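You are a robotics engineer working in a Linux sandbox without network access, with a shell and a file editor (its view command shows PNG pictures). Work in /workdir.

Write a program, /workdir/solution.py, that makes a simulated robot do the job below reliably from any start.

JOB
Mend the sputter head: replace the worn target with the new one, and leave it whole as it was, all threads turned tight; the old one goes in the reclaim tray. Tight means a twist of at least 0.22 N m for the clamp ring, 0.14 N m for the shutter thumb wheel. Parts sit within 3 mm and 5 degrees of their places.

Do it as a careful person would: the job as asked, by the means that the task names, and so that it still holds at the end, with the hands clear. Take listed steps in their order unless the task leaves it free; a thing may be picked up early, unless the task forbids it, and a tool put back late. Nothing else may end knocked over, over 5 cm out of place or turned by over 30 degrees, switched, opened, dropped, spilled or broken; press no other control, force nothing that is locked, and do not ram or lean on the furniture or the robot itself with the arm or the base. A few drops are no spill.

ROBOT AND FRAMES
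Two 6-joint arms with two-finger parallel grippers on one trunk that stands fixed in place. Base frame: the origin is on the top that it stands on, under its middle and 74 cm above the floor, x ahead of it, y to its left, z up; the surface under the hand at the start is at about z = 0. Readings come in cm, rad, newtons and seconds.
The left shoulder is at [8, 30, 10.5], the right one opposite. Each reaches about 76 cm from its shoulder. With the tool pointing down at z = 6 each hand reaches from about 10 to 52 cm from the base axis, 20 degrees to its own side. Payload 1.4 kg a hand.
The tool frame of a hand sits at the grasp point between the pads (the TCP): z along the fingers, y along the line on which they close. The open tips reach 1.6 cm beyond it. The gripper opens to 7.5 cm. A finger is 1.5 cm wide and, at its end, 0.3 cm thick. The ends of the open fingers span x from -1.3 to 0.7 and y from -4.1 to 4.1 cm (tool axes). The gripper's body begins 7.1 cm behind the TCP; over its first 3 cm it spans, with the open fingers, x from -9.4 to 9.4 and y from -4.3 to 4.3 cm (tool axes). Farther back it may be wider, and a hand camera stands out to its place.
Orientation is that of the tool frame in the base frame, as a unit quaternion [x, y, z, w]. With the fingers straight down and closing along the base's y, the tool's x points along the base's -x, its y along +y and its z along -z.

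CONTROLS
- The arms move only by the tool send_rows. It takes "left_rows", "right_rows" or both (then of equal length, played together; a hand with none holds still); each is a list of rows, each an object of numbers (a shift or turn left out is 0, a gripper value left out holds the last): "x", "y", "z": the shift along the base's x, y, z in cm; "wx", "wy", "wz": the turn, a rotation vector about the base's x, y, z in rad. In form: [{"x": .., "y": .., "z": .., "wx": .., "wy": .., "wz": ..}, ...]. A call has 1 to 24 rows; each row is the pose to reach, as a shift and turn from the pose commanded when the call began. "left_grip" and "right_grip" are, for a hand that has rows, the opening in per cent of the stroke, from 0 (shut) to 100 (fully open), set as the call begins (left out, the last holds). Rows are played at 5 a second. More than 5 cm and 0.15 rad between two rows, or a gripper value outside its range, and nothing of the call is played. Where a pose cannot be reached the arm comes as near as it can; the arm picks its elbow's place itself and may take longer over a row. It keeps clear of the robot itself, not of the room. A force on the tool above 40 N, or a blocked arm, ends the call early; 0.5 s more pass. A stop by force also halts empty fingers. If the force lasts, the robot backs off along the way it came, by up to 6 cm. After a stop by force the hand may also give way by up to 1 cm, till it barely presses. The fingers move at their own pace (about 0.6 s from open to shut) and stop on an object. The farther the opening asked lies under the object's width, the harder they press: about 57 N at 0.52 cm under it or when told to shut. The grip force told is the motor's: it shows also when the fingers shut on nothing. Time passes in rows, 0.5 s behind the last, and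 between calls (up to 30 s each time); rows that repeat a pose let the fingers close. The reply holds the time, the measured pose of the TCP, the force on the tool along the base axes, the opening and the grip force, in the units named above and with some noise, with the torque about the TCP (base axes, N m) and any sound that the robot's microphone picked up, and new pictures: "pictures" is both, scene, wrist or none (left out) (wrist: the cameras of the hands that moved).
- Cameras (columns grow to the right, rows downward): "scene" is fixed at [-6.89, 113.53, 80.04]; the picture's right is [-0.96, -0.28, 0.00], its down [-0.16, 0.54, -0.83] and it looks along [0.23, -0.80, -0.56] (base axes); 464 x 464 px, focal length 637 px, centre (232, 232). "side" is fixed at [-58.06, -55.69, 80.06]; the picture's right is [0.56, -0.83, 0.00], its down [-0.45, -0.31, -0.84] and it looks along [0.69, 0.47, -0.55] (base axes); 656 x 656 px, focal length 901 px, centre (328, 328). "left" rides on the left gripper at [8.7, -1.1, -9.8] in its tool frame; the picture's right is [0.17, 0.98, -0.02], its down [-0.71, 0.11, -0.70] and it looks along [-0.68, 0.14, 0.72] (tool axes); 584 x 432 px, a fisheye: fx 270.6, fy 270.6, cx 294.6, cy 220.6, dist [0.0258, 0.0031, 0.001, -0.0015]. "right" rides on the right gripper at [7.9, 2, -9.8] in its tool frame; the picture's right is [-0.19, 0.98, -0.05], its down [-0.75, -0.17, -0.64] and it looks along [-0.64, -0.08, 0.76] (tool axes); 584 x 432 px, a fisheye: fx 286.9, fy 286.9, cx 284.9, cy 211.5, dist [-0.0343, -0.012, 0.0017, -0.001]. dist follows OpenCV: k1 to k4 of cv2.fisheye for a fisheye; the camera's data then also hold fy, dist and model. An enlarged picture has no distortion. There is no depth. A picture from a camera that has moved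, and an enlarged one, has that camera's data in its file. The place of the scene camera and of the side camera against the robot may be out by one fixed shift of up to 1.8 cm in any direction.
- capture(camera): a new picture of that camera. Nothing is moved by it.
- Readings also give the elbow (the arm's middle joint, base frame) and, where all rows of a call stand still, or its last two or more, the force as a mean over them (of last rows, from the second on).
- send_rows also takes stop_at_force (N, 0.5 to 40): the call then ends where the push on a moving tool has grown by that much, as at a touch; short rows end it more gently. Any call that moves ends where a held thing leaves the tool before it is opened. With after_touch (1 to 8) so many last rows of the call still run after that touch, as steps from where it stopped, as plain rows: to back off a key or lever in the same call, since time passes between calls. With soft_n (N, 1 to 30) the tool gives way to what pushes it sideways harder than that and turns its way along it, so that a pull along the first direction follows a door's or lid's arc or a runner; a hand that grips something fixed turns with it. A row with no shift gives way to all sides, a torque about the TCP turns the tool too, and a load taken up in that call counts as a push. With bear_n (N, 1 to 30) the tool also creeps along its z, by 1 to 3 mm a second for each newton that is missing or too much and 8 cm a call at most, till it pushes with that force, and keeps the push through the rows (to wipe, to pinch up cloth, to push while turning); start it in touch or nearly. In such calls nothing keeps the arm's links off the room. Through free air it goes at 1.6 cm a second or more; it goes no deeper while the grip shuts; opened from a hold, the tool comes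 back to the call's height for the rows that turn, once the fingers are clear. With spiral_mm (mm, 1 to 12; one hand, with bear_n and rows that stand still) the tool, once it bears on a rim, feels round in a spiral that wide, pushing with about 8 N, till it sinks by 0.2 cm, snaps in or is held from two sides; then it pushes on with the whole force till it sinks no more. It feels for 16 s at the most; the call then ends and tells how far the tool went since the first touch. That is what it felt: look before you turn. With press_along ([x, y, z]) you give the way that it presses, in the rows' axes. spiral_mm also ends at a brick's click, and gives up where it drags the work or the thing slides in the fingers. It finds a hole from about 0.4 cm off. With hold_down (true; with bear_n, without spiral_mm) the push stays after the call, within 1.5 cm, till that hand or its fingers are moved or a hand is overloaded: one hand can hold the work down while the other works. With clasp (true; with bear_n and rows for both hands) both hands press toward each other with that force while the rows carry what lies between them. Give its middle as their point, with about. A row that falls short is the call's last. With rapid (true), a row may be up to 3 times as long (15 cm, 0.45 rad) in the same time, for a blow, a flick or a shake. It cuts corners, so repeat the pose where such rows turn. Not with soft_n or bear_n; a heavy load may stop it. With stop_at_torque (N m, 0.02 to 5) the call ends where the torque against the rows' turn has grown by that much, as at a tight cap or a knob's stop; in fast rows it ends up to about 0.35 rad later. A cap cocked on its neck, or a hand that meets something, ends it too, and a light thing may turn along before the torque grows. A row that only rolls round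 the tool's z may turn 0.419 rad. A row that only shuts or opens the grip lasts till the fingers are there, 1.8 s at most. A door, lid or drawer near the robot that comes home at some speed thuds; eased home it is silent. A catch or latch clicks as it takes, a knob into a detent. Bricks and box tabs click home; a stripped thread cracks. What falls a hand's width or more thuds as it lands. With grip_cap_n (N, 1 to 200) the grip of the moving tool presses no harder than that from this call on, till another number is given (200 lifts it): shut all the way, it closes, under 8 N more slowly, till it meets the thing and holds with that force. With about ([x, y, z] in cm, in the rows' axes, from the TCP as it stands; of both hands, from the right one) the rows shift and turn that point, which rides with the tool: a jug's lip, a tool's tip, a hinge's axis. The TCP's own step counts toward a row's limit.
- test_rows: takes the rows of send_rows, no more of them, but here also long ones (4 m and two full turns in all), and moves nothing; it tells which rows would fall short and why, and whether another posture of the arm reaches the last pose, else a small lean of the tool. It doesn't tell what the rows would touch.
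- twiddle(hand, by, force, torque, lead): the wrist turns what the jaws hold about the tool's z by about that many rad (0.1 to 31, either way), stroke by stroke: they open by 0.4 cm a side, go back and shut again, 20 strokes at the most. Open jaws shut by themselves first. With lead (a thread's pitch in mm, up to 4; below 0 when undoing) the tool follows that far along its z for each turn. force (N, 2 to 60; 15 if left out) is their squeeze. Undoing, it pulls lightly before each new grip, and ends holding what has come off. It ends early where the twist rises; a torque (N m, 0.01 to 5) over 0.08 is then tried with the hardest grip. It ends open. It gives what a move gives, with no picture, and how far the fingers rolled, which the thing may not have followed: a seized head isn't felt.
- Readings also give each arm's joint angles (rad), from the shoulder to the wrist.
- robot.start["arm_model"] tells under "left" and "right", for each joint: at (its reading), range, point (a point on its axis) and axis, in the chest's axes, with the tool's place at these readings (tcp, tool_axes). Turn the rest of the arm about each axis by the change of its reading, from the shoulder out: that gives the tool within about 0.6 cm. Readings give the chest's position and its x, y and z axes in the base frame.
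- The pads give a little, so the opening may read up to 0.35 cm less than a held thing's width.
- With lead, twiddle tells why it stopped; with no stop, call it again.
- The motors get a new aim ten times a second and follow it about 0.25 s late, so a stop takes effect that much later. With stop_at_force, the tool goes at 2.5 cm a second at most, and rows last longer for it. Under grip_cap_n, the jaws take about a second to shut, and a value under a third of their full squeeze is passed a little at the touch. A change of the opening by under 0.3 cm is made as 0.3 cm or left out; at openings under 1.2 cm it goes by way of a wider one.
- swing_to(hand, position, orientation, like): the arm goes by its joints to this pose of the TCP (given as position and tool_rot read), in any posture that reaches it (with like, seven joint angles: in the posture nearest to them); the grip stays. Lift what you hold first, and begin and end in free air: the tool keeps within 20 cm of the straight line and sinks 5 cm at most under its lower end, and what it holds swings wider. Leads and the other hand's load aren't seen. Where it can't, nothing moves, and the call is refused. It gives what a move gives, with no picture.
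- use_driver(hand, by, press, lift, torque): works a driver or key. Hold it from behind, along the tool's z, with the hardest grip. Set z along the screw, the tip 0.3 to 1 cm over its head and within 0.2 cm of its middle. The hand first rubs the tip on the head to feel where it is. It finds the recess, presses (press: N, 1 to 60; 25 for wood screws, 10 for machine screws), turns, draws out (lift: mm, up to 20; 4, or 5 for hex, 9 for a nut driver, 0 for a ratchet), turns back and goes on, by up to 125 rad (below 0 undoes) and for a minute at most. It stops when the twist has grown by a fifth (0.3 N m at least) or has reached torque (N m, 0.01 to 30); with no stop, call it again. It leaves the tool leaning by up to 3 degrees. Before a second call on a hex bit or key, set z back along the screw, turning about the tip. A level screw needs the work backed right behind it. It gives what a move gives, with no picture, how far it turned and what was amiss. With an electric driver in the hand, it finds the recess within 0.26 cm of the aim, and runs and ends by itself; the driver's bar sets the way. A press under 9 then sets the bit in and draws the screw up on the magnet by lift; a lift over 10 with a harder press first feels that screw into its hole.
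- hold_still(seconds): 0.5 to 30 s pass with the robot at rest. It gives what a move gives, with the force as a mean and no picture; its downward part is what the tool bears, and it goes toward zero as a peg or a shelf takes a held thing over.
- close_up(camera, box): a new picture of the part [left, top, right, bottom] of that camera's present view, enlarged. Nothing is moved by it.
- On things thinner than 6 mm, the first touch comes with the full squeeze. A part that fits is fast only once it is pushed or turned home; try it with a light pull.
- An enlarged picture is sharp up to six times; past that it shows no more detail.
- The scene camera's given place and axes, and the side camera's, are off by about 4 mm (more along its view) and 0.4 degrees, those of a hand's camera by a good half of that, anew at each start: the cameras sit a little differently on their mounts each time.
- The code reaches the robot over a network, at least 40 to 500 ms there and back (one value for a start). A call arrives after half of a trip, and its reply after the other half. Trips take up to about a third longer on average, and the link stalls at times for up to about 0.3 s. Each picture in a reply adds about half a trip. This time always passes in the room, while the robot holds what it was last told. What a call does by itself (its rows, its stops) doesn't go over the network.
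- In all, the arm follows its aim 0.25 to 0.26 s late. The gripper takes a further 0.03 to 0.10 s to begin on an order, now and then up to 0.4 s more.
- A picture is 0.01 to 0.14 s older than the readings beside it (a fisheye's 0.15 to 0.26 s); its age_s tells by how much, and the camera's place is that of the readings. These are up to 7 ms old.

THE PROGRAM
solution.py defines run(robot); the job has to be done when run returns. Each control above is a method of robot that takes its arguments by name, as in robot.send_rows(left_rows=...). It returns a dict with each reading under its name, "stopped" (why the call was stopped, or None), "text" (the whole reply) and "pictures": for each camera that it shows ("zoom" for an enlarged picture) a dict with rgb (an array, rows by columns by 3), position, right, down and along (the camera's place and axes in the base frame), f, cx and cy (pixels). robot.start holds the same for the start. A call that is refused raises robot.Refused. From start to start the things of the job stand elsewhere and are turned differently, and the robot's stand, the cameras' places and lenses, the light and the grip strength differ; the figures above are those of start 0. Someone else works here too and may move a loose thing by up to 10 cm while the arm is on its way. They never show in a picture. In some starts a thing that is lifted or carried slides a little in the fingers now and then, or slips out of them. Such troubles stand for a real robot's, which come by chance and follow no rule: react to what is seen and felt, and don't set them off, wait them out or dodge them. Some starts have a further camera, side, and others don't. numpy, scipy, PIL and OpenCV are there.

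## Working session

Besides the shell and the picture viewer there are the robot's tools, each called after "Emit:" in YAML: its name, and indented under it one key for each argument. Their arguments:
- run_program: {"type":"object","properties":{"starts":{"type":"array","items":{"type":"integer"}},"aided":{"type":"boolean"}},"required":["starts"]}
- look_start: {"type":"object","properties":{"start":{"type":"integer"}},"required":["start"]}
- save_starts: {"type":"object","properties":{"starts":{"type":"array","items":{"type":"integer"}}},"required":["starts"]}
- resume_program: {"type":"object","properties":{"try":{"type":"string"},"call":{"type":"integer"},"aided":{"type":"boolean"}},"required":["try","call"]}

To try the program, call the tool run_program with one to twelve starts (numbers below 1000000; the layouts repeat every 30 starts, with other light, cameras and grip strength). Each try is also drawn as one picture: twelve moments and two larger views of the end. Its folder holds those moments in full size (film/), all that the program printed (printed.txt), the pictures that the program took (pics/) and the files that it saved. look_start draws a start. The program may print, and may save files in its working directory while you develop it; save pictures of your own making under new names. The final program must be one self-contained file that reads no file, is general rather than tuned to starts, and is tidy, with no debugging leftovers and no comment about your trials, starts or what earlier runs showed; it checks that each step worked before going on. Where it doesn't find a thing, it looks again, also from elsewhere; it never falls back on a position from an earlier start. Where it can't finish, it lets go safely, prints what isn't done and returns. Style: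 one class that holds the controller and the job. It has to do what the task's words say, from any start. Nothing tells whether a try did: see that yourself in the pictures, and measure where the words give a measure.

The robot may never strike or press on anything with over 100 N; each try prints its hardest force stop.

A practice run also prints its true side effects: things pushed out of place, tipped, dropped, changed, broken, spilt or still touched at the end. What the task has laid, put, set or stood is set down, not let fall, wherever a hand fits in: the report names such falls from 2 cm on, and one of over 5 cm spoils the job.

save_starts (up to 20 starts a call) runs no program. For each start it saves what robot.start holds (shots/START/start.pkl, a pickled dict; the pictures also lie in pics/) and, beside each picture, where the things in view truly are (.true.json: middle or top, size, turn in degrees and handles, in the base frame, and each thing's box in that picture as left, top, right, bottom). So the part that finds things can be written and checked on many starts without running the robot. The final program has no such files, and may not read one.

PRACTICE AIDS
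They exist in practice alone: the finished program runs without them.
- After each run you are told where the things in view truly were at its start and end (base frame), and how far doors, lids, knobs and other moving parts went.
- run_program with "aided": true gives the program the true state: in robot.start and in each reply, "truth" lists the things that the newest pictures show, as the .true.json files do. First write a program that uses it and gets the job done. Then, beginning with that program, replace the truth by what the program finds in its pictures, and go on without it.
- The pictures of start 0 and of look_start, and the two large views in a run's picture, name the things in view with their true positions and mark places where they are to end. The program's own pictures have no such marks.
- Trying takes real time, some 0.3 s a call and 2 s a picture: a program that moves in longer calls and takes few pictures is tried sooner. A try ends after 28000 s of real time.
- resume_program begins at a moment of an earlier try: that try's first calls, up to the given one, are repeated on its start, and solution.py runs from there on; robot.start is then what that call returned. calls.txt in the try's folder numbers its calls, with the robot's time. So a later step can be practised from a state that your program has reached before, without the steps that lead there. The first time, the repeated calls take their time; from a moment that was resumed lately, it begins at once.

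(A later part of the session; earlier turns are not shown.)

```bash
cd /workdir && cat src/30_vision.py src/40_measure.py
```

```text
    # ---------------------------------------------------------------- pictures

    @staticmethod
    def view_of(picture):
        axes = np.array([picture["right"], picture["down"], picture["along"]], float).T
        return Record(
            pose=frame(picture["position"], Rotation.from_matrix(axes).as_matrix()),
            f=picture["f"], centre=np.array([picture["cx"], picture["cy"]]) - 0.5,
            dist=picture.get("dist") if picture.get("model") == "fisheye" else None,
            image=cv2.GaussianBlur(np.asarray(picture["rgb"], np.float32), (0, 0), 0.7),
            covers=[], fields={})

    @staticmethod
    def bent(view, angle):
        """The fisheye's stretch at this angle from its axis."""
        return np.polyval(np.r_[view.dist[::-1], 1], np.minimum(angle ** 2, 2.5))

    def project(self, view, points):
        local = (np.asarray(points, float) - view.pose[:3, 3]) @ view.pose[:3, :3]
        if view.dist is None:
            return view.centre + view.f * local[..., :2] / np.maximum(local[..., 2:], 1e-3)
        off = norm(local[..., :2], axis=-1, keepdims=True) + 1e-9
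        angle = np.arctan2(off, local[..., 2:])
        return view.centre + view.f * local[..., :2] / off * angle * self.bent(view, angle)

    def on_level(self, view, pixels, height):
        """Where the rays through these pixels meet a level plane."""
        flat = (np.asarray(pixels, float) - view.centre) / view.f
        off = norm(flat, axis=-1, keepdims=True) + 1e-9
        angle = np.arctan(off)
        if view.dist is not None:
            for _ in range(8):
                angle = off / self.bent(view, angle)
        rays = np.concatenate([flat / off * np.sin(angle), np.cos(angle)], -1) @ view.pose[:3, :3].T
        eye = view.pose[:3, 3]
        return eye + rays * (height - eye[2]) / np.minimum(rays[..., 2:], -1e-3)

    @staticmethod
    def inside(view, pixels, margin=3):
        rows, columns = view.image.shape[:2]
        return ((pixels > margin) & (pixels < np.array([columns, rows]) - 1 - margin)).all(-1)

    @staticmethod
    def sample(image, pixels):
        grid = np.asarray(pixels, np.float32).reshape(-1, pixels.shape[-2], 2)
        values = cv2.remap(image, grid, None, cv2.INTER_LINEAR, borderMode=cv2.BORDER_REPLICATE)
        return values.reshape(pixels.shape[:-1] + image.shape[2:])

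    def lens(self, camera):
        """The camera's plain view as it stands now, without a new picture."""
        view = self.view_of(self.robot.start["pictures"][camera])
        if camera in HANDS:
            view.pose = self.camera(camera)
        return view

    def picture(self, camera, points=None):
        """A new picture, enlarged to these points if there are any in view."""
        box = None if points is None else self.box_round(self.lens(camera), points)
        if box is None:
            view = self.view_of(self.robot.capture(camera=camera)["pictures"][camera])
        else:
            view = self.view_of(self.robot.close_up(camera=camera, box=box)["pictures"]["zoom"])
        if camera in HANDS:
            self.take_reading(camera, view.pose @ inv(self.arms[camera].mount))
            self.settle_view(camera, view)
        return view

    def box_round(self, view, points):
        """The smallest box whose straightened enlargement still shows the points."""
        rows, columns = view.image.shape[:2]
        pixels = self.project(view, points)
        if not self.inside(view, pixels).any():
            return None
        pixels = np.clip(pixels, 0, [columns - 1, rows - 1])
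        low, high = pixels.min(0), pixels.max(0)
        if view.dist is not None:
            inset = (high - low) * min(0.07, 0.06 * (max(high - low) / view.f) ** 2)
            low, high = low + inset, high - inset
        return None if min(high - low) < 12 else [int(round(v)) for v in np.r_[low, high]]

    def settle_view(self, hand, view):
        view.pose = self.camera(hand)
        view.covers = [(self.finger_shape(self.arms[hand].gap), self.tool(hand), 1.0)]

    # ---------------------------------------------------------------- fitting outlines

    @staticmethod
    def outline(shape, eye):
        """Points on a shape's edges as seen from eye, and the edges' directions there."""
        points, ways = [], []

        def ring(solid, radius, z):
            angles = np.linspace(0, 2 * np.pi, int(44 * np.sqrt(radius)), endpoint=False)
            cos, sin = np.cos(angles), np.sin(angles)
            points.append(np.c_[solid.x + radius * cos, solid.y + radius * sin, z + 0 * cos])
            ways.append(np.c_[-sin, cos, 0 * cos])

        def line(start, end):
            way = np.subtract(end, start)
            count = max(2, int(norm(way) / 0.2))
            points.append(start + np.outer((np.arange(count) + 0.5) / count, way))
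            ways.append(np.tile(way / norm(way), (count, 1)))

        for solid in shape:
            levels = [z for z, mark in ((solid.high, "t"), (solid.low, "b")) if mark in solid.edges]
            corners = []
            if solid.kind == "tube":
                for z in levels:
                    ring(solid, solid.radius, z)
                if "i" in solid.edges:
                    ring(solid, solid.bore, solid.high)
                dx, dy = eye[0] - solid.x, eye[1] - solid.y
                if np.hypot(dx, dy) > 1.05 * solid.radius:
                    half = np.arccos(solid.radius / np.hypot(dx, dy))
                    corners = [(solid.x + solid.radius * np.cos(a), solid.y + solid.radius * np.sin(a))
                               for a in np.arctan2(dy, dx) + np.array([-half, half])]
            else:
                xs = (solid.x - solid.length / 2, solid.x + solid.length / 2)
                ys = (-solid.width / 2, solid.width / 2)
                corners = [(x, y) for x in xs for y in ys]
                for y, z in [(y, z) for y in ys for z in levels]:
                    line((xs[0], y, z), (xs[1], y, z))
                for x in xs if "e" in solid.edges else ():
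                    line((x, ys[0], solid.high), (x, ys[1], solid.high))
            for x, y in corners if "s" in solid.edges else ():
                line((x, y, solid.low), (x, y, solid.high))
        return np.concatenate(points), np.concatenate(ways)

    @staticmethod
    def hidden(shape, points, eye, grow):
        """Which points lie behind the shape, grown by so much, as seen from eye."""
        ray = eye - points
        ray = np.where(np.abs(ray) < 1e-9, 1e-9, ray)
        behind = np.zeros(len(points), bool)
        for solid in shape:
            if solid.kind == "hull":
                slope = ray @ solid.planes[:, :3].T + 1e-12
                cut = (grow - points @ solid.planes[:, :3].T - solid.planes[:, 3]) / slope
                behind |= np.where(slope < 0, cut, 0).max(1) < np.where(slope > 0, cut, 1).min(1)
                continue
            half = (solid.length / 2, solid.width / 2) if solid.kind == "block" else (1e3, 1e3)
            low = np.array([solid.x - half[0], -half[1], solid.low]) - grow
            high = np.array([solid.x + half[0], half[1], solid.high]) + grow
            cuts = np.array([low - points, high - points]) / ray
            enter, leave = np.maximum(cuts.min(0).max(1), 0), np.minimum(cuts.max(0).min(1), 1)
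            crossing = enter < leave
            if solid.kind == "tube":
                off, run = points[:, :2] - (solid.x, solid.y), ray[:, :2]
                nearest = np.clip(-(off * run).sum(1) / (run * run).sum(1), enter, leave)
                near, first, last = [norm(off + run * t[:, None], axis=1)
                                     for t in (nearest, enter, leave)]
                crossing &= (near < solid.radius + grow) & (np.maximum(first, last) > solid.bore - grow)
            behind |= crossing
        return behind

    def in_sight(self, view, shape, pose, size, points):
        """Which of these points of a shape the view shows."""
        eye = view.pose[:3, 3]
        seen = ~self.hidden(shape, points, apply(inv(pose), eye) / size, -0.012)
        world = apply(pose, points * size)
        for cover, place, scale in view.covers:
            back = inv(place)
            seen &= ~self.hidden(cover, apply(back, world) / scale, apply(back, eye) / scale, 0.06)
        return seen & self.inside(view, self.project(view, world))

    def edges(self, view, shape, pose, size):
        points, ways = self.outline(shape, apply(inv(pose), view.pose[:3, 3]) / size)
        seen = self.in_sight(view, shape, pose, size, points)
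        return points[seen] * size, ways[seen]

    def across(self, view, pose, points, ways):
        """Edge points in the picture, the edges' normals, and how a nudge moves them along those."""
        world = apply(pose, points)
        pixels = self.project(view, world)
        along = self.project(view, apply(pose, points + 0.01 * ways)) - pixels
        normals = along[:, ::-1] * (1, -1) / (norm(along, axis=1, keepdims=True) + 1e-12)
        slope = np.stack([((self.project(view, world + 1e-3 * axis) - pixels) * normals).sum(1)
                          for axis in np.eye(3)], 1) * 1e3
        return pixels, normals, np.c_[slope, np.cross(world - pose[:3, 3], slope)]

    def nearest_edges(self, view, pixels, normals, reach):
        """How far along each normal the picture has an edge, and how much it counts (0 to 1)."""
        steps = np.arange(-int(2 * reach) - 2, int(2 * reach) + 3.0)
        lines = pixels[:, None] + normals[:, None] * steps[:, None]
        along = normals[:, None, ::-1] * (1, -1)
        profile = sum(self.sample(view.image, lines + along * off) for off in (-1.5, 0, 1.5)) / 3
        change = norm(np.diff(profile, axis=1), axis=2)
        before, here, after = change[:, :-2], change[:, 1:-1], change[:, 2:]
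        peak = 0.5 * (after - before) / np.maximum(2 * here - before - after, 1e-6)
        where = steps[1:-2] + 0.5 + np.clip(peak, -0.5, 0.5)
        strength = here ** 2 / (here ** 2 + 25) * (here / (here + 15) + 0.5) / 1.5
        weight = (here >= before) * (here > after) * strength * np.exp(-0.5 * (where / reach) ** 2)
        best = np.arange(len(pixels)), weight.argmax(1)
        return where[best], weight[best]

    def refine(self, view, shape, size, pose, guess, trust):
        """Draw a shape onto the edges near it. Gives its pose, score and certainty."""
        for turn, reach in enumerate((4, 3, 2, 1.5, 1.2, 1.2, 1.2)):
            if turn % 3 == 0:
                points, ways = self.edges(view, shape, pose, size)
            if len(points) < 12:
                return Record(pose=pose, score=0.0, certainty=np.zeros((6, 6)))
            pixels, normals, slope = self.across(view, pose, points, ways)
            off, weight = self.nearest_edges(view, pixels, normals, reach)
            step, pull = np.zeros(6), trust @ between(pose, guess)
            for _ in range(3):
                share = weight / (1 + ((off - slope @ step) / (0.6 * reach)) ** 2) / reach ** 2
                certainty = slope.T @ (slope * share[:, None])
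                step = np.linalg.solve(certainty + trust, slope.T @ (share * off) + pull)
            pose = nudged(pose, step)
        return Record(pose=pose, score=weight.mean(), certainty=certainty)

    @staticmethod
    def edge_field(view, blur):
        """The picture's edge directions as doubled angles, smeared over so many pixels."""
        if blur not in view.fields:
            image = cv2.GaussianBlur(view.image, (0, 0), 0.8)
            dx, dy = cv2.Sobel(image, -1, 1, 0) / 8, cv2.Sobel(image, -1, 0, 1) / 8
            field = np.dstack([(dx * dx - dy * dy).sum(2), 2 * (dx * dy).sum(2)])
            field /= (dx * dx + dy * dy).sum(2, keepdims=True) + 30
            view.fields[blur] = cv2.GaussianBlur(field, (0, 0), blur)
        return view.fields[blur]

    def fit(self, view, shape, guess, doubt, size=None):
        """Find a shape near a guess; doubt is the covariance of the nudge, or its six spreads."""
        size = size or self.size
        doubt = np.diag(np.square(doubt)) if np.ndim(doubt) == 1 else doubt
        trust, root = inv(doubt), np.linalg.cholesky(doubt)
        chance = np.random.default_rng(0)
        points, ways = self.edges(view, shape, guess, size)
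        if len(points) < 12:
            return Record(pose=guess, score=0.0, certainty=np.zeros((6, 6)))
        some = chance.permutation(len(points))[:160]
        _, normals, slope = self.across(view, guess, points[some], ways[some])
        metric = root.T @ slope.T @ slope @ root / len(some)
        wanted = np.c_[normals[:, 0] ** 2 - normals[:, 1] ** 2, 2 * normals.prod(1)]
        spokes = points[some] @ guess[:3, :3].T

        def best_of(tries, blur, count):
            steps = tries @ root.T
            world = spokes @ rot(steps[:, 3:]).transpose(0, 2, 1) + guess[:3, 3] + steps[:, None, :3]
            found = self.sample(self.edge_field(view, blur), self.project(view, world))
            merit = (found * wanted).sum(2).mean(1) * np.exp(-0.01 * (tries ** 2).sum(1))
            kept = []
            while len(kept) < count and merit.max() > -np.inf:
                kept.append(tries[merit.argmax()])
                apart = tries - kept[-1]
                merit[((apart @ metric) * apart).sum(1) < (1.5 * blur) ** 2] = -np.inf
            return np.array(kept)

        tries = np.r_[np.zeros((1, 6)), 1.2 * chance.normal(size=(1500, 6))]
        for blur in (16, 8, 4, 2):
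            if blur == 2 or np.sqrt(np.trace(metric)) > 2 * blur:
                seeds = best_of(tries, blur, 20)
                scatter = np.linalg.cholesky(inv(4 * metric / blur ** 2 + 3 * np.eye(6)))
                young = np.repeat(seeds, 40, 0)
                tries = np.r_[seeds, young + chance.normal(size=young.shape) @ scatter.T]
        fits = [self.refine(view, shape, size, nudged(guess, root @ seed), guess, trust)
                for seed in np.r_[np.zeros((1, 6)), best_of(tries, 2, 6)]]
        steps = [between(guess, fit.pose) for fit in fits]
        merits = [fit.score * np.exp(-0.005 * step @ trust @ step) for fit, step in zip(fits, steps)]
        return fits[int(np.argmax(merits))]

    # ---------------------------------------------------------------- measuring

    def hull_points(self, shape, pose, margin):
        """Points round a shape, to frame it in a picture."""
        angles = np.linspace(0, 2 * np.pi, 16, endpoint=False)
        rings = [np.c_[solid.x + (solid.radius + margin) * np.cos(angles),
                       solid.y + (solid.radius + margin) * np.sin(angles), z + 0 * angles]
                 for solid in shape if solid.kind == "tube" for z in (solid.low, solid.high)]
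        return apply(pose, np.concatenate(rings) * self.size)

    def slopes(self, hand, misfit, state):
        """A misfit at this state, and how it changes with the head's and this arm's unknowns."""
        value = misfit(state)
        slope = np.zeros((len(value), len(state)))
        first = self.arms[hand].first
        for index in [*range(5), *range(first, first + 18)]:
            slope[:, index] = (misfit(state + 1e-5 * np.eye(len(state))[index]) - value) / 1e-5
        return value, slope

    def learn(self, hand, misfit, noise):
        """The filter's update: move the unknowns so that the misfit goes toward zero."""
        state = self.state
        for _ in range(3):
            value, slope = self.slopes(hand, misfit, state)
            gain = self.doubt @ slope.T @ inv(slope @ self.doubt @ slope.T + noise)
            state = self.state - gain @ (value + slope @ (self.state - state))
        keep = np.eye(len(state)) - gain @ slope
        self.state, self.doubt = state, keep @ self.doubt @ keep.T + gain @ noise @ gain.T

    def look_at_head(self, hand):
        """Measure the hand against the head, which may have been shifted. Tells if it was seen."""
        arm, shape = self.arms[hand], self.head_shape()
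        view = self.picture(hand, self.hull_points(BODY, self.head(), 0.8 if arm.looks else 3.5))
        view.covers += self.parts_about()
        seen, eye, size = self.head(), view.pose, self.size

        def misfit(state):
            relative = inv(self.camera(hand, state)) @ self.head(state)
            relative[:3, 3] *= size / state[4]
            return between(seen, eye @ relative)

        slope = self.slopes(hand, misfit, self.state)[1]
        shifted = np.diag(np.r_[1, 1, 0, 0.04, np.zeros(len(self.state) - 4)])
        least = np.diag(np.square([0.15] * 3 + [0.012] * 3))
        fit = self.fit(view, shape, seen, slope @ self.doubt @ slope.T + least)
        if fit.score < 0.48:
            wider = self.fit(view, shape, seen, slope @ (self.doubt + shifted) @ slope.T + least)
            fit = wider if wider.score > fit.score + 0.02 else fit
        if fit.score < 0.33:
            return False
        floor = np.diag(np.square([0.01, 0.01, 0.02, 0.001, 0.001, 0.001]))
        noise = 2 * inv(fit.certainty + 0.01 * np.eye(6)) + floor
        step, seen = between(seen, fit.pose), fit.pose
        surprise = step @ inv(slope @ self.doubt @ slope.T + noise) @ step
        self.doubt += shifted * (0.2 if surprise > 25 else 0.0003)
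        self.learn(hand, misfit, noise)
        arm.looks += 1
        return True

    def load(self, hand):
        """The pose of the part in the hand."""
        return self.tool(hand) @ self.arms[hand].hold

    def parts_about(self, but=None):
        """The parts on the table and in the hands, as things that may hide others."""
        held = {arm.held: self.load(hand) for hand, arm in self.arms.items() if arm.held}
        return [(PARTS[name].shape, pose, self.size)
                for name, pose in {**self.lying, **held}.items() if name != but]

    def look_at_part(self, hand, name, guess, doubt, margin=1.0):
        """Measure a part near a guess. Gives its pose, or None if it isn't there."""
        shape = PARTS[name].shape
        view = self.picture(hand, self.hull_points(shape, guess, margin))
        view.covers += self.parts_about(but=name) + [(BODY, self.head(), self.size)]
        fit = self.fit(view, shape, guess, doubt)
        return fit.pose if fit.score > 0.34 else None

    def look_at_load(self, hand):
        """Measure how the part sits in the fingers. Tells whether it is still there."""
        arm = self.arms[hand]
        if not self.grips(hand, arm.held):
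            return False
        axes = np.kron(np.eye(2), self.tool(hand)[:3, :3])
        for spread in (1, 3):
            doubt = np.diag(np.square(spread * np.array([0.2, 0.06, 0.2, 0.015, 0.07, 0.04])))
            pose = self.look_at_part(hand, arm.held, self.load(hand), axes @ doubt @ axes.T,
                                     0.4 + 0.5 * spread)
            if pose is not None:
                arm.hold = inv(self.tool(hand)) @ pose
                break
        return True
```

```bash
cd /workdir && cat src/45_plan.py src/50_motion.py
```

```text
    # ---------------------------------------------------------------- planning

    def hand_points(self, hand, gap):
        """Points on the fingers, the gripper's body and the camera, in the tool frame."""
        cuts, points = np.array(FINGER), []
        for z in np.linspace(TIP, cuts[-1, 0], 11):
            rear, front, inner, outer = [np.interp(-z, -cuts[:, 0], side) for side in cuts.T[1:]]
            points += [(x, side * (gap / 2 + face), z) for side in (-1, 1)
                       for x in np.linspace(rear, front, int((front - rear) / 0.7) + 2)
                       for face in (inner, (inner + outer) / 2, outer)]
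        points += [(x, y, -7.1) for x in np.linspace(-9.6, 1.8, 15)
                   for y in np.linspace(-1, 1, 15) * max(4.3, gap / 2 + 2.3)]
        lens = self.arms[hand].mount[:3, 3]
        points += [(x, lens[1] + y, lens[2] - 0.4) for x in np.arange(0, lens[0], 0.7)
                   for y in (-0.5, 0.5)]
        points += [lens + (x, y, z) for x in (-1, 0, 1, 2.7) for y in (-1.4, 0, 1.4)
                   for z in (-2, 0.9)]
        return np.array(points)

    def obstacles(self, hand, but=None):
        """Upright cylinders (x, y, radius, top) round what is known, but those on one axis."""
        found = [(0, 0, 6.5, 10), (-1, 0, 4, 60)]
        for other, (x, y, _) in SHOULDER.items():
            found += [(x, y, 5, 16), (x, y - 6.5, 5, 2), (x, y + 6.5, 5, 2)]
            if other != hand:
                found += [(x, y, 7, 45), (*self.rest_pose(other)[:2, 3], 12, 45)]
        things = [(PARTS[name].shape, pose) for name, pose in self.lying.items()]
        for shape, pose in things + [(self.head_shape(), self.head())]:
            for solid in shape:
                if solid.kind == "tube":
                    x, y, top = apply(pose, np.array([solid.x, solid.y, solid.high]) * self.size)
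                    found.append((x, y, max(0.55, solid.radius * self.size), top))
        found = np.array(found, float)
        return found if but is None else found[norm(found[:, :2] - but[:2], axis=1) > 0.9]

    @staticmethod
    def clearance(points, obstacles):
        aside = np.hypot(points[:, :1] - obstacles[:, 0], points[:, 1:2] - obstacles[:, 1])
        return np.maximum(aside - obstacles[:, 2], points[:, 2:] - obstacles[:, 3]).min()

    def judge(self, hand, place, gap, rise):
        """A function that rates a tool pose for work at a place, with room to rise from it.

        Below zero the pose won't do; one is the best."""
        points, obstacles = self.hand_points(hand, gap), self.obstacles(hand, but=place)
        floor = min(self.state[2], place[2]) - 0.25

        def merit(pose):
            reach = min(self.reserve(hand, raised(pose, height)) for height in (0, rise))
            if reach < 0:
                return reach
            world = apply(pose, points)
            room = min(self.clearance(world, obstacles), 5 * (world[:, 2].min() - floor))
            return min(reach / 0.2, room / 0.8, 1)

        return merit

    def best_of(self, hand, poses, merit):
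        """The pose that is safest and least twisted, and its merit."""
        merits = np.array([merit(pose) for pose in poses])
        strain = np.array([0.06 * abs(self.inverse(hand, pose)[5]) + 0.5 * abs(pose[2, 0] + 0.2)
                           for pose in poses])
        best = np.argmax(merits - strain + (merits > 0))
        return poses[best], merits[best]

    def opening(self, name):
        """How wide the fingers open round a part."""
        return min(OPEN, PARTS[name].width * self.size + 1.1)

    def grip_pose(self, name, pose, yaw, lean):
        return pose @ self.hand_pose((0, 0, PARTS[name].tips * self.size), yaw, lean)

    def plan_grip(self, hand, name, source, goal):
        """A grip on the part at source with which it can also be brought to goal, and its merit."""
        rise = PARTS[name].clear * self.size + 0.5
        yaws = np.linspace(0, 2 * np.pi, 36, endpoint=False)
        here = self.judge(hand, source[:3, 3], self.opening(name), rise)
        there = self.judge(hand, goal[:3, 3], self.opening(name), rise)
        plans = []
        for lean in LEANS:
            poses = [self.grip_pose(name, source, yaw, lean) for yaw in yaws]
            if name == "shutter":
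                carry = goal @ inv(source)
                plans.append(self.best_of(hand, poses, lambda p: min(here(p), there(carry @ p))))
            else:
                pose, merit = self.best_of(hand, poses, here)
                ends = [there(self.grip_pose(name, goal, yaw, lean)) for yaw in yaws]
                plans.append((pose, min(merit, max(ends))))
            if plans[-1][1] > 0.6:
                break
        return max(plans, key=lambda plan: plan[1])

    def plan_strokes(self, hand, name):
        """The longest turn that the hand can make round a threaded part: lean and end yaws."""
        place = self.seat(name)[:3, 3]
        merit = self.judge(hand, place, self.opening(name), 1.4)
        yaws = np.arctan2(*(SHOULDER[hand] - place)[1::-1]) + np.arange(-1.8, 1.81, 0.06)
        plans = [Record(lean=0.0, low=0.0, high=0.0)]
        for lean in LEANS[:4]:
            good = [merit(self.grip_pose(name, frame(place), yaw, lean)) > 0.12 for yaw in yaws]
            ends = np.flatnonzero(np.diff(np.r_[0, good, 0])).reshape(-1, 2)
            plans += [Record(lean=lean, low=yaws[first], high=yaws[last - 1]) for first, last in ends]
        return max(plans, key=lambda plan: plan.high - plan.low - abs(plan.lean - 0.2))

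    def free_room(self, points):
        """How far these points are from the nearest thing or edge on the table."""
        return self.sample(self.free, (np.asarray(points)[:, 1::-1] - MAP_CORNER[::-1]) / MAP_CELL)

    def plan_parking(self, hand):
        """The tool pose at which the held part stands on a free, handy patch of the table."""
        arm = self.arms[hand]
        outline = self.hull_points(PARTS[arm.held].shape, np.eye(4), 0)
        spots = np.mgrid[8:46:2.0, -56:57:2.0, :1].reshape(3, -1).T + (0, 0, self.state[2])
        out = norm(spots[:, :2] - SHOULDER[hand][:2], axis=1)
        room = self.free_room(spots)
        cost = (np.maximum(abs(out - 25), 4) + 0.4 * norm(spots - self.state[:3], axis=1)
                - np.minimum(room, 7))
        obstacles = self.obstacles(hand) + (0, 0, 0, 100)
        for margin in (3.5, 2.0):
            for spot in spots[np.argsort(cost)][room[np.argsort(cost)] > margin + 1]:
                ahead = np.arctan2(*(SHOULDER[hand] - spot)[1::-1]) - heading(inv(arm.hold))
                for roll in (0, 0.6, -0.6, 1.2, -1.2):
                    place = frame(spot, (0, 0, ahead + roll))
                    foot = apply(place, outline)
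                    if min(self.free_room(foot).min(), self.clearance(foot, obstacles)) > margin:
                        pose = place @ inv(arm.hold)
                        if self.judge(hand, spot, self.opening(arm.held), 4)(raised(pose, 0.3)) > 0.9:
                            return pose
        raise RuntimeError(f"there is no free place for the {arm.held}")

    # ---------------------------------------------------------------- moving

    def read_pose(self, hand):
        turn = Rotation.from_quat(self.reply[hand + "_tool_rot"]).as_matrix()
        return frame(self.reply[hand + "_position"], turn)

    def take_reading(self, hand, read):
        """Follow a new reading: the base joint's slack trails it, and the local drift fades."""
        arm = self.arms[hand]
        change = self.inverse(hand, read) - self.inverse(hand, arm.read)
        arm.read = read
        arm.slack = np.clip(arm.slack - change[0], -0.0022, 0.0022)
        kept = np.exp(-0.02 - np.sqrt(norm(change)))
        drift = np.arange(arm.first + 12, arm.first + 18)
        self.state[drift] *= kept
        self.doubt[drift] *= kept
        self.doubt[:, drift] *= kept
        self.doubt[drift, drift] += (1 - kept ** 2) * self.drift ** 2

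    @staticmethod
    def line(start, end, pace, turn=0.12):
        """Poses from start to end in steps of at most pace cm and turn rad."""
        step = between(start, end)
        count = int(max(1, np.ceil(norm(step[:3]) / pace), np.ceil(norm(step[3:]) / turn)))
        return [nudged(start, step * (i + 1) / count) for i in range(count)]

    def play(self, hand, poses, gap=None, **options):
        """Lead the tool through these true poses, a row each. Tells whether all were played."""
        arm = self.arms[hand]
        aims = [arm.aim]
        for pose in poses:
            aim = self.forward(hand, self.joints_for(hand, pose))
            aims += self.line(aims[-1], aim, 4.5, 0.42 if options.get("rapid") else 0.145)
        aims = aims[1:]
        if gap is not None:
            options[hand + "_grip"] = float(np.clip(100 * gap / OPEN, 0, 100))
        while aims:
            steps = [between(arm.aim, aim) for aim in aims[:24]]
            count = next((i for i, step in enumerate(steps) if norm(step[3:]) > 2.9), len(steps))
            options[hand + "_rows"] = [dict(zip(("x", "y", "z", "wx", "wy", "wz"), map(float, step)))
                                       for step in steps[:count]]
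            self.reply = self.robot.send_rows(**options)
            self.take_reading(hand, self.read_pose(hand))
            arm.gap = self.reply[hand + "_finger_gap"]
            if self.reply["stopped"]:
                arm.aim = arm.read
                return False
            arm.aim, aims = aims[count - 1], aims[count:]
        return True

    def aimed(self, hand):
        """The true pose that the hand was last sent to."""
        arm = self.arms[hand]
        pose = self.forward(hand, self.inverse(hand, arm.aim) + self.offsets(hand))
        return nudged(pose, self.state[arm.first + 12:arm.first + 18])

    def move(self, hand, pose, pace=1.0, **options):
        """Go straight to a pose, at pace cm a row."""
        way = self.line(self.aimed(hand), self.eased(hand, pose), pace)
        return self.play(hand, [self.eased(hand, step) for step in way], **options)

    def settle(self, hand, pose, within=0.05, tries=5):
        """Bring the tool to a pose near by, making up for what its soft joints fall short."""
        for _ in range(tries):
            error = between(self.tool(hand), pose)
            if norm(error * (1, 1, 0.5, 2, 2, 2)) < within:
                break
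            self.play(hand, self.line(self.aimed(hand), nudged(self.aimed(hand), error), 0.5))

    def set_fingers(self, hand, gap, force=200):
        """Open the fingers to gap, or shut them (gap 0) with this force, and wait for them."""
        self.play(hand, [self.aimed(hand)] * (5 if gap == 0 else 3), gap, grip_cap_n=force)

    def sweep(self, hand, start, end):
        """Poses along the line between two, kept off the arm's own base and within its roll."""
        base = SHOULDER[hand]
        ends = []
        for pose in (start, end):
            out = pose[:3, 3] - base
            turn = rot((0, 0, -np.arctan2(out[1], out[0]))) @ pose[:3, :3] @ DOWN
            ends.append(np.r_[out, Rotation.from_matrix(turn).as_euler("YXZ"), min(18, norm(out[:2]))])
        change = ends[1] - ends[0]
        poses = []
        for point in np.linspace(*ends, int(max(norm(change[:3]) / 2.5, norm(change[3:6]) / 0.13)) + 2):
            point[:2] *= max(1, point[6] / norm(point[:2]))
            turn = Rotation.from_euler("YXZ", point[3:6]).as_matrix() @ DOWN
            poses.append(frame(base + point[:3], rot((0, 0, np.arctan2(point[1], point[0]))) @ turn))
        return poses

    def travel(self, hand, goal, gap=None):
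        """Go up, across above whatever is in the way, and down to a pose."""
        arm, start = self.arms[hand], self.aimed(hand)
        points = self.hand_points(hand, max(arm.gap, gap or 0))
        if arm.held:
            points = np.r_[points, self.hull_points(PARTS[arm.held].shape, arm.hold, 0),
                           self.hull_points(PARTS[arm.held].shape, arm.hold, -1)]
        obstacles = np.r_[self.obstacles(hand), [(0, 0, 1e3, self.state[2] + CLUTTER_HEIGHT)]]
        for level in np.arange(max(start[2, 3], goal[2, 3]), 30):
            ends = [raised(pose, level - pose[2, 3]) for pose in (start, goal)]
            across = [self.eased(hand, pose) for pose in self.sweep(hand, *ends)]
            world = [apply(pose, points) for pose in across]
            if min(step[:, 2].min() for step in world) > self.state[2] + POST_TOP * self.size + 1.2:
                break
            if all(self.clearance(step, obstacles) > 1.2 for step in world):
                break
        way = self.line(start, ends[0], 1.5) + across + self.line(ends[1], goal, 1.5)
        return self.play(hand, [self.eased(hand, pose) for pose in way], gap)

    def rest_pose(self, hand):
        """Where a hand waits, high up and out of the other one's way."""
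        side = 0.35 * np.sign(SHOULDER[hand][1])
        tips = SHOULDER[hand] + (19 * np.cos(side), 19 * np.sin(side), 8)
        return self.hand_pose(tips, side + np.pi, 0.2)
```

```bash
cd /workdir && cat src/60_steps.py dev/wrap.py; cat solution.py
```

```text
    # ---------------------------------------------------------------- handling parts

    def use(self, hand):
        """Send the other hand to rest, and let this one learn its errors if it hasn't yet."""
        for other in HANDS:
            if other != hand and norm(between(self.tool(other), self.rest_pose(other))[:3]) > 4:
                self.travel(other, self.rest_pose(other))
        if self.arms[hand].looks:
            return
        for roll, back in ((0, 5), (1.3, 0), (-1.3, 0)):
            out = self.state[:3] - SHOULDER[hand]
            bearing, distance = np.arctan2(out[1], out[0]), np.clip(norm(out[:2]) - back, 18, 36)
            tips = SHOULDER[hand] + distance * np.array([np.cos(bearing), np.sin(bearing), 0])
            tips[2] = self.state[2] + POST_TOP * self.size + 2.5 + back / 2
            self.travel(hand, self.hand_pose(tips, bearing + np.pi + roll, 0.2), OPEN)
            self.look_at_head(hand)
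        if self.arms[hand].looks < 2:
            raise RuntimeError(f"the {hand} hand's camera can't make out the head")

    def place_of(self, name):
        return self.seat(name) if name in self.mounted else self.lying[name]

    def height_of(self, name):
        return max(solid.high for solid in PARTS[name].shape) * self.size

    def hover_height(self, name):
        """How far above its grip the fingertips are clear of a part, and of the stud."""
        part = PARTS[name]
        top = max(self.height_of(name), part.clear * self.size * (name in self.mounted))
        return top - part.tips * self.size + 1.2

    def inspect(self, hand, name):
        """Look at a part from near by to learn just where it is. Tells whether it was there."""
        if name in self.mounted:
            return self.look_at_head(hand)
        pose = self.look_at_part(hand, name, self.lying[name], [0.4, 0.4, 0.2, 0.02, 0.02, 0.08], 1.5)
        if pose is not None:
            self.lying[name] = pose
        return pose is not None

    def feel_top(self, hand, name, hold):
        """Touch a part's top with the fingertips, to learn how far they are from the camera."""
        part = PARTS[name]
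        touch = self.place_of(name) @ raised(inv(hold), self.height_of(name) - part.tips * self.size)
        self.play(hand, [self.aimed(hand)] * 2, 0.62 * part.width * self.size)
        self.settle(hand, raised(touch, 0.8), 0.15)
        self.move(hand, raised(self.aimed(hand), -1.6), 0.3)
        top = apply(inv(self.camera(hand)) @ touch, (0, 0, TIP))

        def misfit(state):
            tip = apply(self.tool(hand, state), (0.2, 0, TIP))
            return (tip - apply(self.camera(hand, state), top))[2:]

        if abs(misfit(self.state)[0]) < 0.75:
            self.learn(hand, misfit, np.eye(1) * 0.04 ** 2)
        self.arms[hand].felt = True
        self.move(hand, raised(touch, 1.2))
        self.set_fingers(hand, self.opening(name))

    def reach_for(self, hand, name, grip):
        """Put the open fingers round a part. Tells whether it was where it was thought to be."""
        before = self.place_of(name)
        hold, hover = inv(grip) @ before, self.hover_height(name)
        self.travel(hand, before @ raised(inv(hold), hover), self.opening(name))
        if not self.inspect(hand, name) or norm(between(before, self.place_of(name))[:3]) > 2:
            return False
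        if not self.arms[hand].felt:
            self.feel_top(hand, name, hold)
            self.inspect(hand, name)
        self.settle(hand, self.place_of(name) @ raised(inv(hold), hover - 0.8), 0.2)
        self.settle(hand, self.place_of(name) @ inv(hold), 0.08, 3)
        return True

    def grips(self, hand, name):
        """Whether the shut fingers are as far apart as this part is wide."""
        return -0.45 < self.arms[hand].gap - PARTS[name].width * self.size < 0.15

    def take_over(self, hand, name, pose):
        """Note that the hand now has the part, which is at this pose."""
        arm = self.arms[hand]
        arm.held, arm.hold = name, inv(self.tool(hand)) @ pose
        self.lying.pop(name, None)
        self.mounted = [other for other in self.mounted if other != name]

    def pick(self, hand, name, goal):
        """Take a part off the head or the table and lift it. Tells whether the hand has it."""
        grip, merit = self.plan_grip(hand, name, self.place_of(name), goal)
        if merit < -0.1:
            raise RuntimeError(f"the {name} is out of reach")
        if not self.reach_for(hand, name, grip):
            return False
        self.set_fingers(hand, 0, CARRY_GRIP)
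        if not self.grips(hand, name):
            self.set_fingers(hand, self.opening(name))
            self.move(hand, raised(self.aimed(hand), self.hover_height(name)))
            return False
        rise = PARTS[name].clear * self.size * (name in self.mounted) + 1.5
        self.take_over(hand, name, self.place_of(name))
        self.move(hand, raised(self.tool(hand), rise), 0.4)
        return self.look_at_load(hand)

    def let_go(self, hand):
        """Open the fingers where they are and draw them up. Gives the part's pose."""
        arm = self.arms[hand]
        name, pose = arm.held, self.load(hand)
        self.play(hand, [self.tool(hand)] * 3, self.opening(name))
        arm.held = None
        self.move(hand, raised(self.tool(hand), self.hover_height(name)), 0.7)
        return pose

    def set_down(self, hand, pose):
        """Stand the held part where it would be with the tool at this pose. Tells if it got there."""
        arm = self.arms[hand]
        name, place = arm.held, pose @ arm.hold
        self.travel(hand, raised(pose, 1.2))
        if not self.look_at_load(hand):
            return False
        self.settle(hand, raised(place @ inv(arm.hold), -0.35), tries=1)
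        self.lying[name] = self.let_go(hand)
        return True

    def insert(self, hand):
        """Lower the held part onto its seat, or the start of its thread. Tells if it went home."""
        arm = self.arms[hand]
        name, part = arm.held, PARTS[arm.held]
        clear = part.clear * self.size
        turns = [0] if name == "shutter" else np.linspace(0, 2 * np.pi, 72, endpoint=False)
        merit = self.judge(hand, self.seat(name)[:3, 3], self.opening(name), clear + 0.5)
        poses = [self.seat(name) @ frame(turn=(0, 0, turn)) @ inv(arm.hold) for turn in turns]
        pose, best = self.best_of(hand, poses, merit)
        if best < -0.1:
            return False
        turn = inv(self.seat(name)) @ pose @ arm.hold

        def above(height):
            return raised(self.seat(name) @ turn @ inv(arm.hold), height)

        def home():
            return (self.load(hand) - self.seat(name))[2, 3] < 0.18 + THREAD_DEPTH * (name in TORQUES)

        self.travel(hand, above(clear + 1.3))
        for _ in range(3):
            if not self.look_at_load(hand):
                return False
            self.settle(hand, above(clear + 0.7), 0.15)
            self.look_at_head(hand)
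            self.settle(hand, above(clear + 0.4), tries=1)
            self.settle(hand, above(clear + 0.2), 0.04)
            self.move(hand, raised(self.aimed(hand), -min(0.9, clear + 0.55)), 0.25)
            for _ in range(4):
                before = self.load(hand)[2, 3] - self.seat(name)[2, 3]
                if before < clear - 0.3 and not home():
                    self.settle(hand, above(max(before - 2.0, -0.3)), tries=1)
                if home():
                    return True
                if self.load(hand)[2, 3] - self.seat(name)[2, 3] > before - 0.5:
                    self.wiggle(hand, above(self.load(hand)[2, 3] - self.seat(name)[2, 3] - 0.5))
            self.move(hand, above(clear + 1.3), 0.5)
        return False

    def wiggle(self, hand, pose):
        """Circle round a pose, wider and wider, so that a part on a rim finds its way in."""
        angles = np.arange(1, 23) * 0.8
        steps = [0.025 * a * np.array([np.cos(a), np.sin(a), 0, 0, 0, 0.2 * np.sin(0.6 * a)])
                 for a in angles]
        self.play(hand, [nudged(pose, step) for step in steps] + [pose])

"""Development wrapper: logging, overlays, checkpoints."""
import sys,pickle,os,time,traceback
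import numpy as np,cv2
from job import *
np.set_printoptions(precision=2,suppress=True,linewidth=220)
def overlay(j,view,shape,pose,size,z=1):
    im=cv2.resize(np.clip(view.image[...,::-1],0,255).astype(np.uint8),None,fx=z,fy=z,interpolation=cv2.INTER_CUBIC)
    P,D=j.edges(view,shape,pose,size)
    if len(P):
        uv,n,_=j.across(view,pose,P,D);d,w=j.nearest_edges(view,uv,n,1.2)
        for p,a in zip(uv,w): cv2.circle(im,tuple(np.round(((p+0.5)*z-0.5)*16).astype(int)),14,(0,255,0) if a>0.3 else (0,0,255),-1,cv2.LINE_AA,4)
    return im
class Proxy:
    def __init__(s,robot): s.r=robot;s.start=robot.start;s.Refused=robot.Refused;s.n=0;s.truth={};s.t=0;s.f=open('calls.log','w');s.take(robot.start)
    def take(s,r):
        s.now={t['name']:t for t in r.get('truth',[])};s.truth.update(s.now)
    def __getattr__(s,name):
        def f(**kw):
            r=getattr(s.r,name)(**kw);s.n+=1;s.take(r);s.t=r.get('t',s.t)
            h=next((h for h in HANDS if h+'_rows' in kw),None)
            o={k:(len(v) if k.endswith('rows') else (round(v,2) if isinstance(v,float) else v)) for k,v in kw.items()}
            line=f"#{s.n} t={s.t} {name} {o}"
            if h:
                extra=[l for l in r['text'].split('\n') if not l.startswith(('left_','right_','chest','t:','left joints allow','right joints allow'))]
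                line+=f" p={r[h+'_position']} F={r[h+'_wrist_force']} T={r[h+'_ft_torque']} gap={r[h+'_finger_gap']}/{r[h+'_grasp_force']} q6={r[h+'_joint angles'][6]} {extra or ''}"
            s.f.write(line+'\n');s.f.flush()
            return r
        return f
class Dev(SputterHeadJob):
    def __init__(s,robot,resume=None):
        p=Proxy(robot)
        if resume:
            d=pickle.load(open('/workdir/runs/'+resume,'rb'));p.start=d.pop('_start');p.n=d.pop('_n');s.__dict__.update(d);s.robot=p
        else: super().__init__(p)
        os.makedirs('fits',exist_ok=True)
    def log(s,*a):
        a=[round(float(x),3) if isinstance(x,(float,np.floating)) else x for x in a]
        with open('log.txt','a') as f: print(f'#{s.robot.n} t={s.robot.t}',*a,file=f)
    def checkpoint(s,tag=''):
        d={k:v for k,v in s.__dict__.items() if k!='robot'};d['_start']=s.robot.start;d['_n']=s.robot.n
        pickle.dump(d,open(f'ck{s.robot.n}.pkl','wb'));s.log('CHECKPOINT',tag)
    def fit(s,view,shape,guess,doubt,size=None):
        f=super().fit(view,shape,guess,doubt,size);size=size or s.size
        name=next((n for n,p in PARTS.items() if p.shape is shape),'head' if len(shape)>6 else 'other').split()[-1]
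        d=between(guess,f.pose);s.log('  fit',name,f.score,'d',d[:3],np.degrees(d[3:]).round(1))
        base=f'fits/{s.robot.n:04d}_{name}'
        if os.path.exists(base+'.jpg'):
            if f.score<s.best_score: return f
        s.best_score=f.score
        cv2.imwrite(base+'.jpg',overlay(s,view,shape,f.pose,size))
        v={**vars(view),'fields':{},'image':cv2.imencode('.jpg',np.clip(view.image[...,::-1]+.5,0,255).astype(np.uint8),[1,97,cv2.IMWRITE_JPEG_SAMPLING_FACTOR,cv2.IMWRITE_JPEG_SAMPLING_FACTOR_444])[1]}
        pickle.dump(dict(view=v,name=name,mounted=list(s.mounted),guess=guess,doubt=doubt,size=size,pose=f.pose,score=f.score,truth=s.robot.now,head=s.head(),tools={h:s.tool(h) for h in HANDS},gaps={h:s.arms[h].gap for h in HANDS}),open(base+'.pkl','wb'))
        return f
    def settle(s,hand,pose,within=0.05,tries=5):
        n=s.robot.n;super().settle(hand,pose,within,tries);e=between(pose,s.tool(hand));a=s.arms[hand]
        s.log('  settle',s.robot.n-n,e[:3],np.degrees(e[3:]).round(1),*(['load-seat',(s.load(hand)-s.seat(a.held))[:3,3],s.true(a.held)] if a.held else []))
    def wiggle(s,hand,pose):
        super().wiggle(hand,pose);a=s.arms[hand];s.log('  WIGGLE',(s.load(hand)-s.seat(a.held))[:3,3],s.true(a.held))
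    def true(s,key):
        key={'shutter':'shutter$'}.get(key,key)
        t=next((t for n,t in s.robot.now.items() if key in n+'$'),None)
        return t and (t['centre'],t.get('yaw'),t.get('tilt'),t.get('foot_top_z'))
    def cheat(s):
        f=s.robot.truth['head flange'];s.state[:5]=f['centre'][:2]+[f['foot_top_z'][0],np.radians(f['yaw']),(f['size'][0]+f['size'][2])/27.5]
def _traced(name):
    def f(s,*a,**k):
        r=getattr(SputterHeadJob,name)(s,*a,**k)
        s.log(name,*[x for x in a if isinstance(x,str)],'->',r if isinstance(r,(bool,np.bool_,str,Record)) else (round(float(r[1]),2) if isinstance(r,tuple) else ''),*[s.true(x) for x in a if isinstance(x,str) and x in PARTS])
        return r
    setattr(Dev,name,f)
for _n in ('pick','insert','set_down','feel_top','use','plan_grip','plan_strokes','unscrew','tighten','search','seated'):
    if hasattr(SputterHeadJob,_n): _traced(_n)
def load_fit(path):
    d=pickle.load(open(path,'rb'));v=Record(**d['view']);v.image=cv2.imdecode(v.image,1)[...,::-1].astype(np.float32).copy();d['view']=v;return Record(**d)
class Exp(Dev):
    """Hand-driven helpers for exploring."""
    h='left';L=0.12
    def home(j,p): return np.arctan2(*(SHOULDER[j.h]-p)[1::-1])
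    def tip(j): return apply(j.aimed(j.h),(0,0,TIP))
    def zoom(j,tag,pts,cam=None):
        v=j.picture(cam or j.h,pts);cv2.imwrite(f'z_{j.robot.n:03d}_{tag}.png',np.clip(v.image[...,::-1],0,255).astype(np.uint8))
        vv={**vars(v),'fields':{}};pickle.dump(dict(view=vv,head=j.head(),size=j.size,tool=j.tool(j.h),gap=j.arms[j.h].gap,truth=j.robot.now),open(f'z_{j.robot.n:03d}_{tag}.pkl','wb'))
    def xpark(j,name,xy,dy=0):
        h=j.h;L=j.L;arm=j.arms[h];arm.held=name
        j.look_at_load(h)
        up=j.tip()[2]-j.load(h)[2,3];j.log('tips above foot',up)
        p=j.tip();p[2]=j.state[2]+13.5+up;j.move(h,raised(j.aimed(h),p[2]-j.tip()[2]),1)
        p[:2]=xy;y=j.home(p)+dy
        j.move(h,j.hand_pose(p,y,L),2)
        p[2]=j.state[2]+up+0.8
        j.move(h,j.hand_pose(p,y,L),2);j.look_at_load(h)
        p[2]-=1.2
        j.move(h,j.hand_pose(p,y,L),0.3);j.log('down',j.load(h)[:3,3],j.state[2],j.true(name))
        j.lying[name]=j.load(h);j.set_fingers(h,arm.gap+1.3);arm.held=None
        j.move(h,raised(j.aimed(h),3));j.zoom(name.split()[-1],j.hull_points(PARTS[name].shape,j.lying[name],0.5));j.log('parked',j.true(name))
        p[2]=j.state[2]+14;j.move(h,j.hand_pose(p,y,L),2)
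        j.checkpoint(name+' parked')
    def xtake(j,name,dy,lift):
        h=j.h;L=j.L;arm=j.arms[h]
        part=PARTS[name];p=j.seat(name)[:3,3];y=j.home(p)+dy
        def at(z): return j.hand_pose(j.seat(name)[:3,3]+[0,0,part.tips*j.size+z],y,L)
        j.move(h,j.hand_pose(np.r_[p[:2],j.state[2]+14],y,L),2,gap=min(7.5,part.width+1.4));j.look_at_head(h)
        j.move(h,at(2.5),1);j.look_at_head(h)
        j.zoom('on_'+name.split()[-1],j.hull_points(part.shape,j.seat(name),.5))
        j.move(h,at(0),0.5);j.set_fingers(h,0,25)
        arm.hold=inv(j.tool(h))@j.seat(name);arm.held=name;j.mounted.remove(name)
        j.log('grip',name,arm.gap,between(at(0),j.tool(h))[:3])
        j.move(h,at(lift),0.4);j.log('lifted',between(at(lift),j.tool(h))[:3],j.true(name))
def run(robot):
    def tr(r): return [(t['centre'],t['yaw'],t['tilt'],t['foot_top_z']) for t in r.get('truth',[]) if 'worn' in t['name']]
    robot.close_up(camera='left',box=[232,136,335,221])
    robot.close_up(camera='side',box=[300,290,360,350])
    for i in range(6):
        r=robot.send_rows(left_rows=[{'z':-0.3}]);print(r['left_position'],r['left_wrist_force'],r['stopped'],tr(r))
    robot.close_up(camera='left',box=[232,136,335,221])
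    r=robot.send_rows(left_rows=[{'z':1},{'z':2}])
    r=robot.send_rows(left_rows=[{}]*3,left_grip=55);print(r['left_position'],r['left_wrist_force'],r['stopped'],tr(r))
    robot.close_up(camera='left',box=[232,136,335,221])
```

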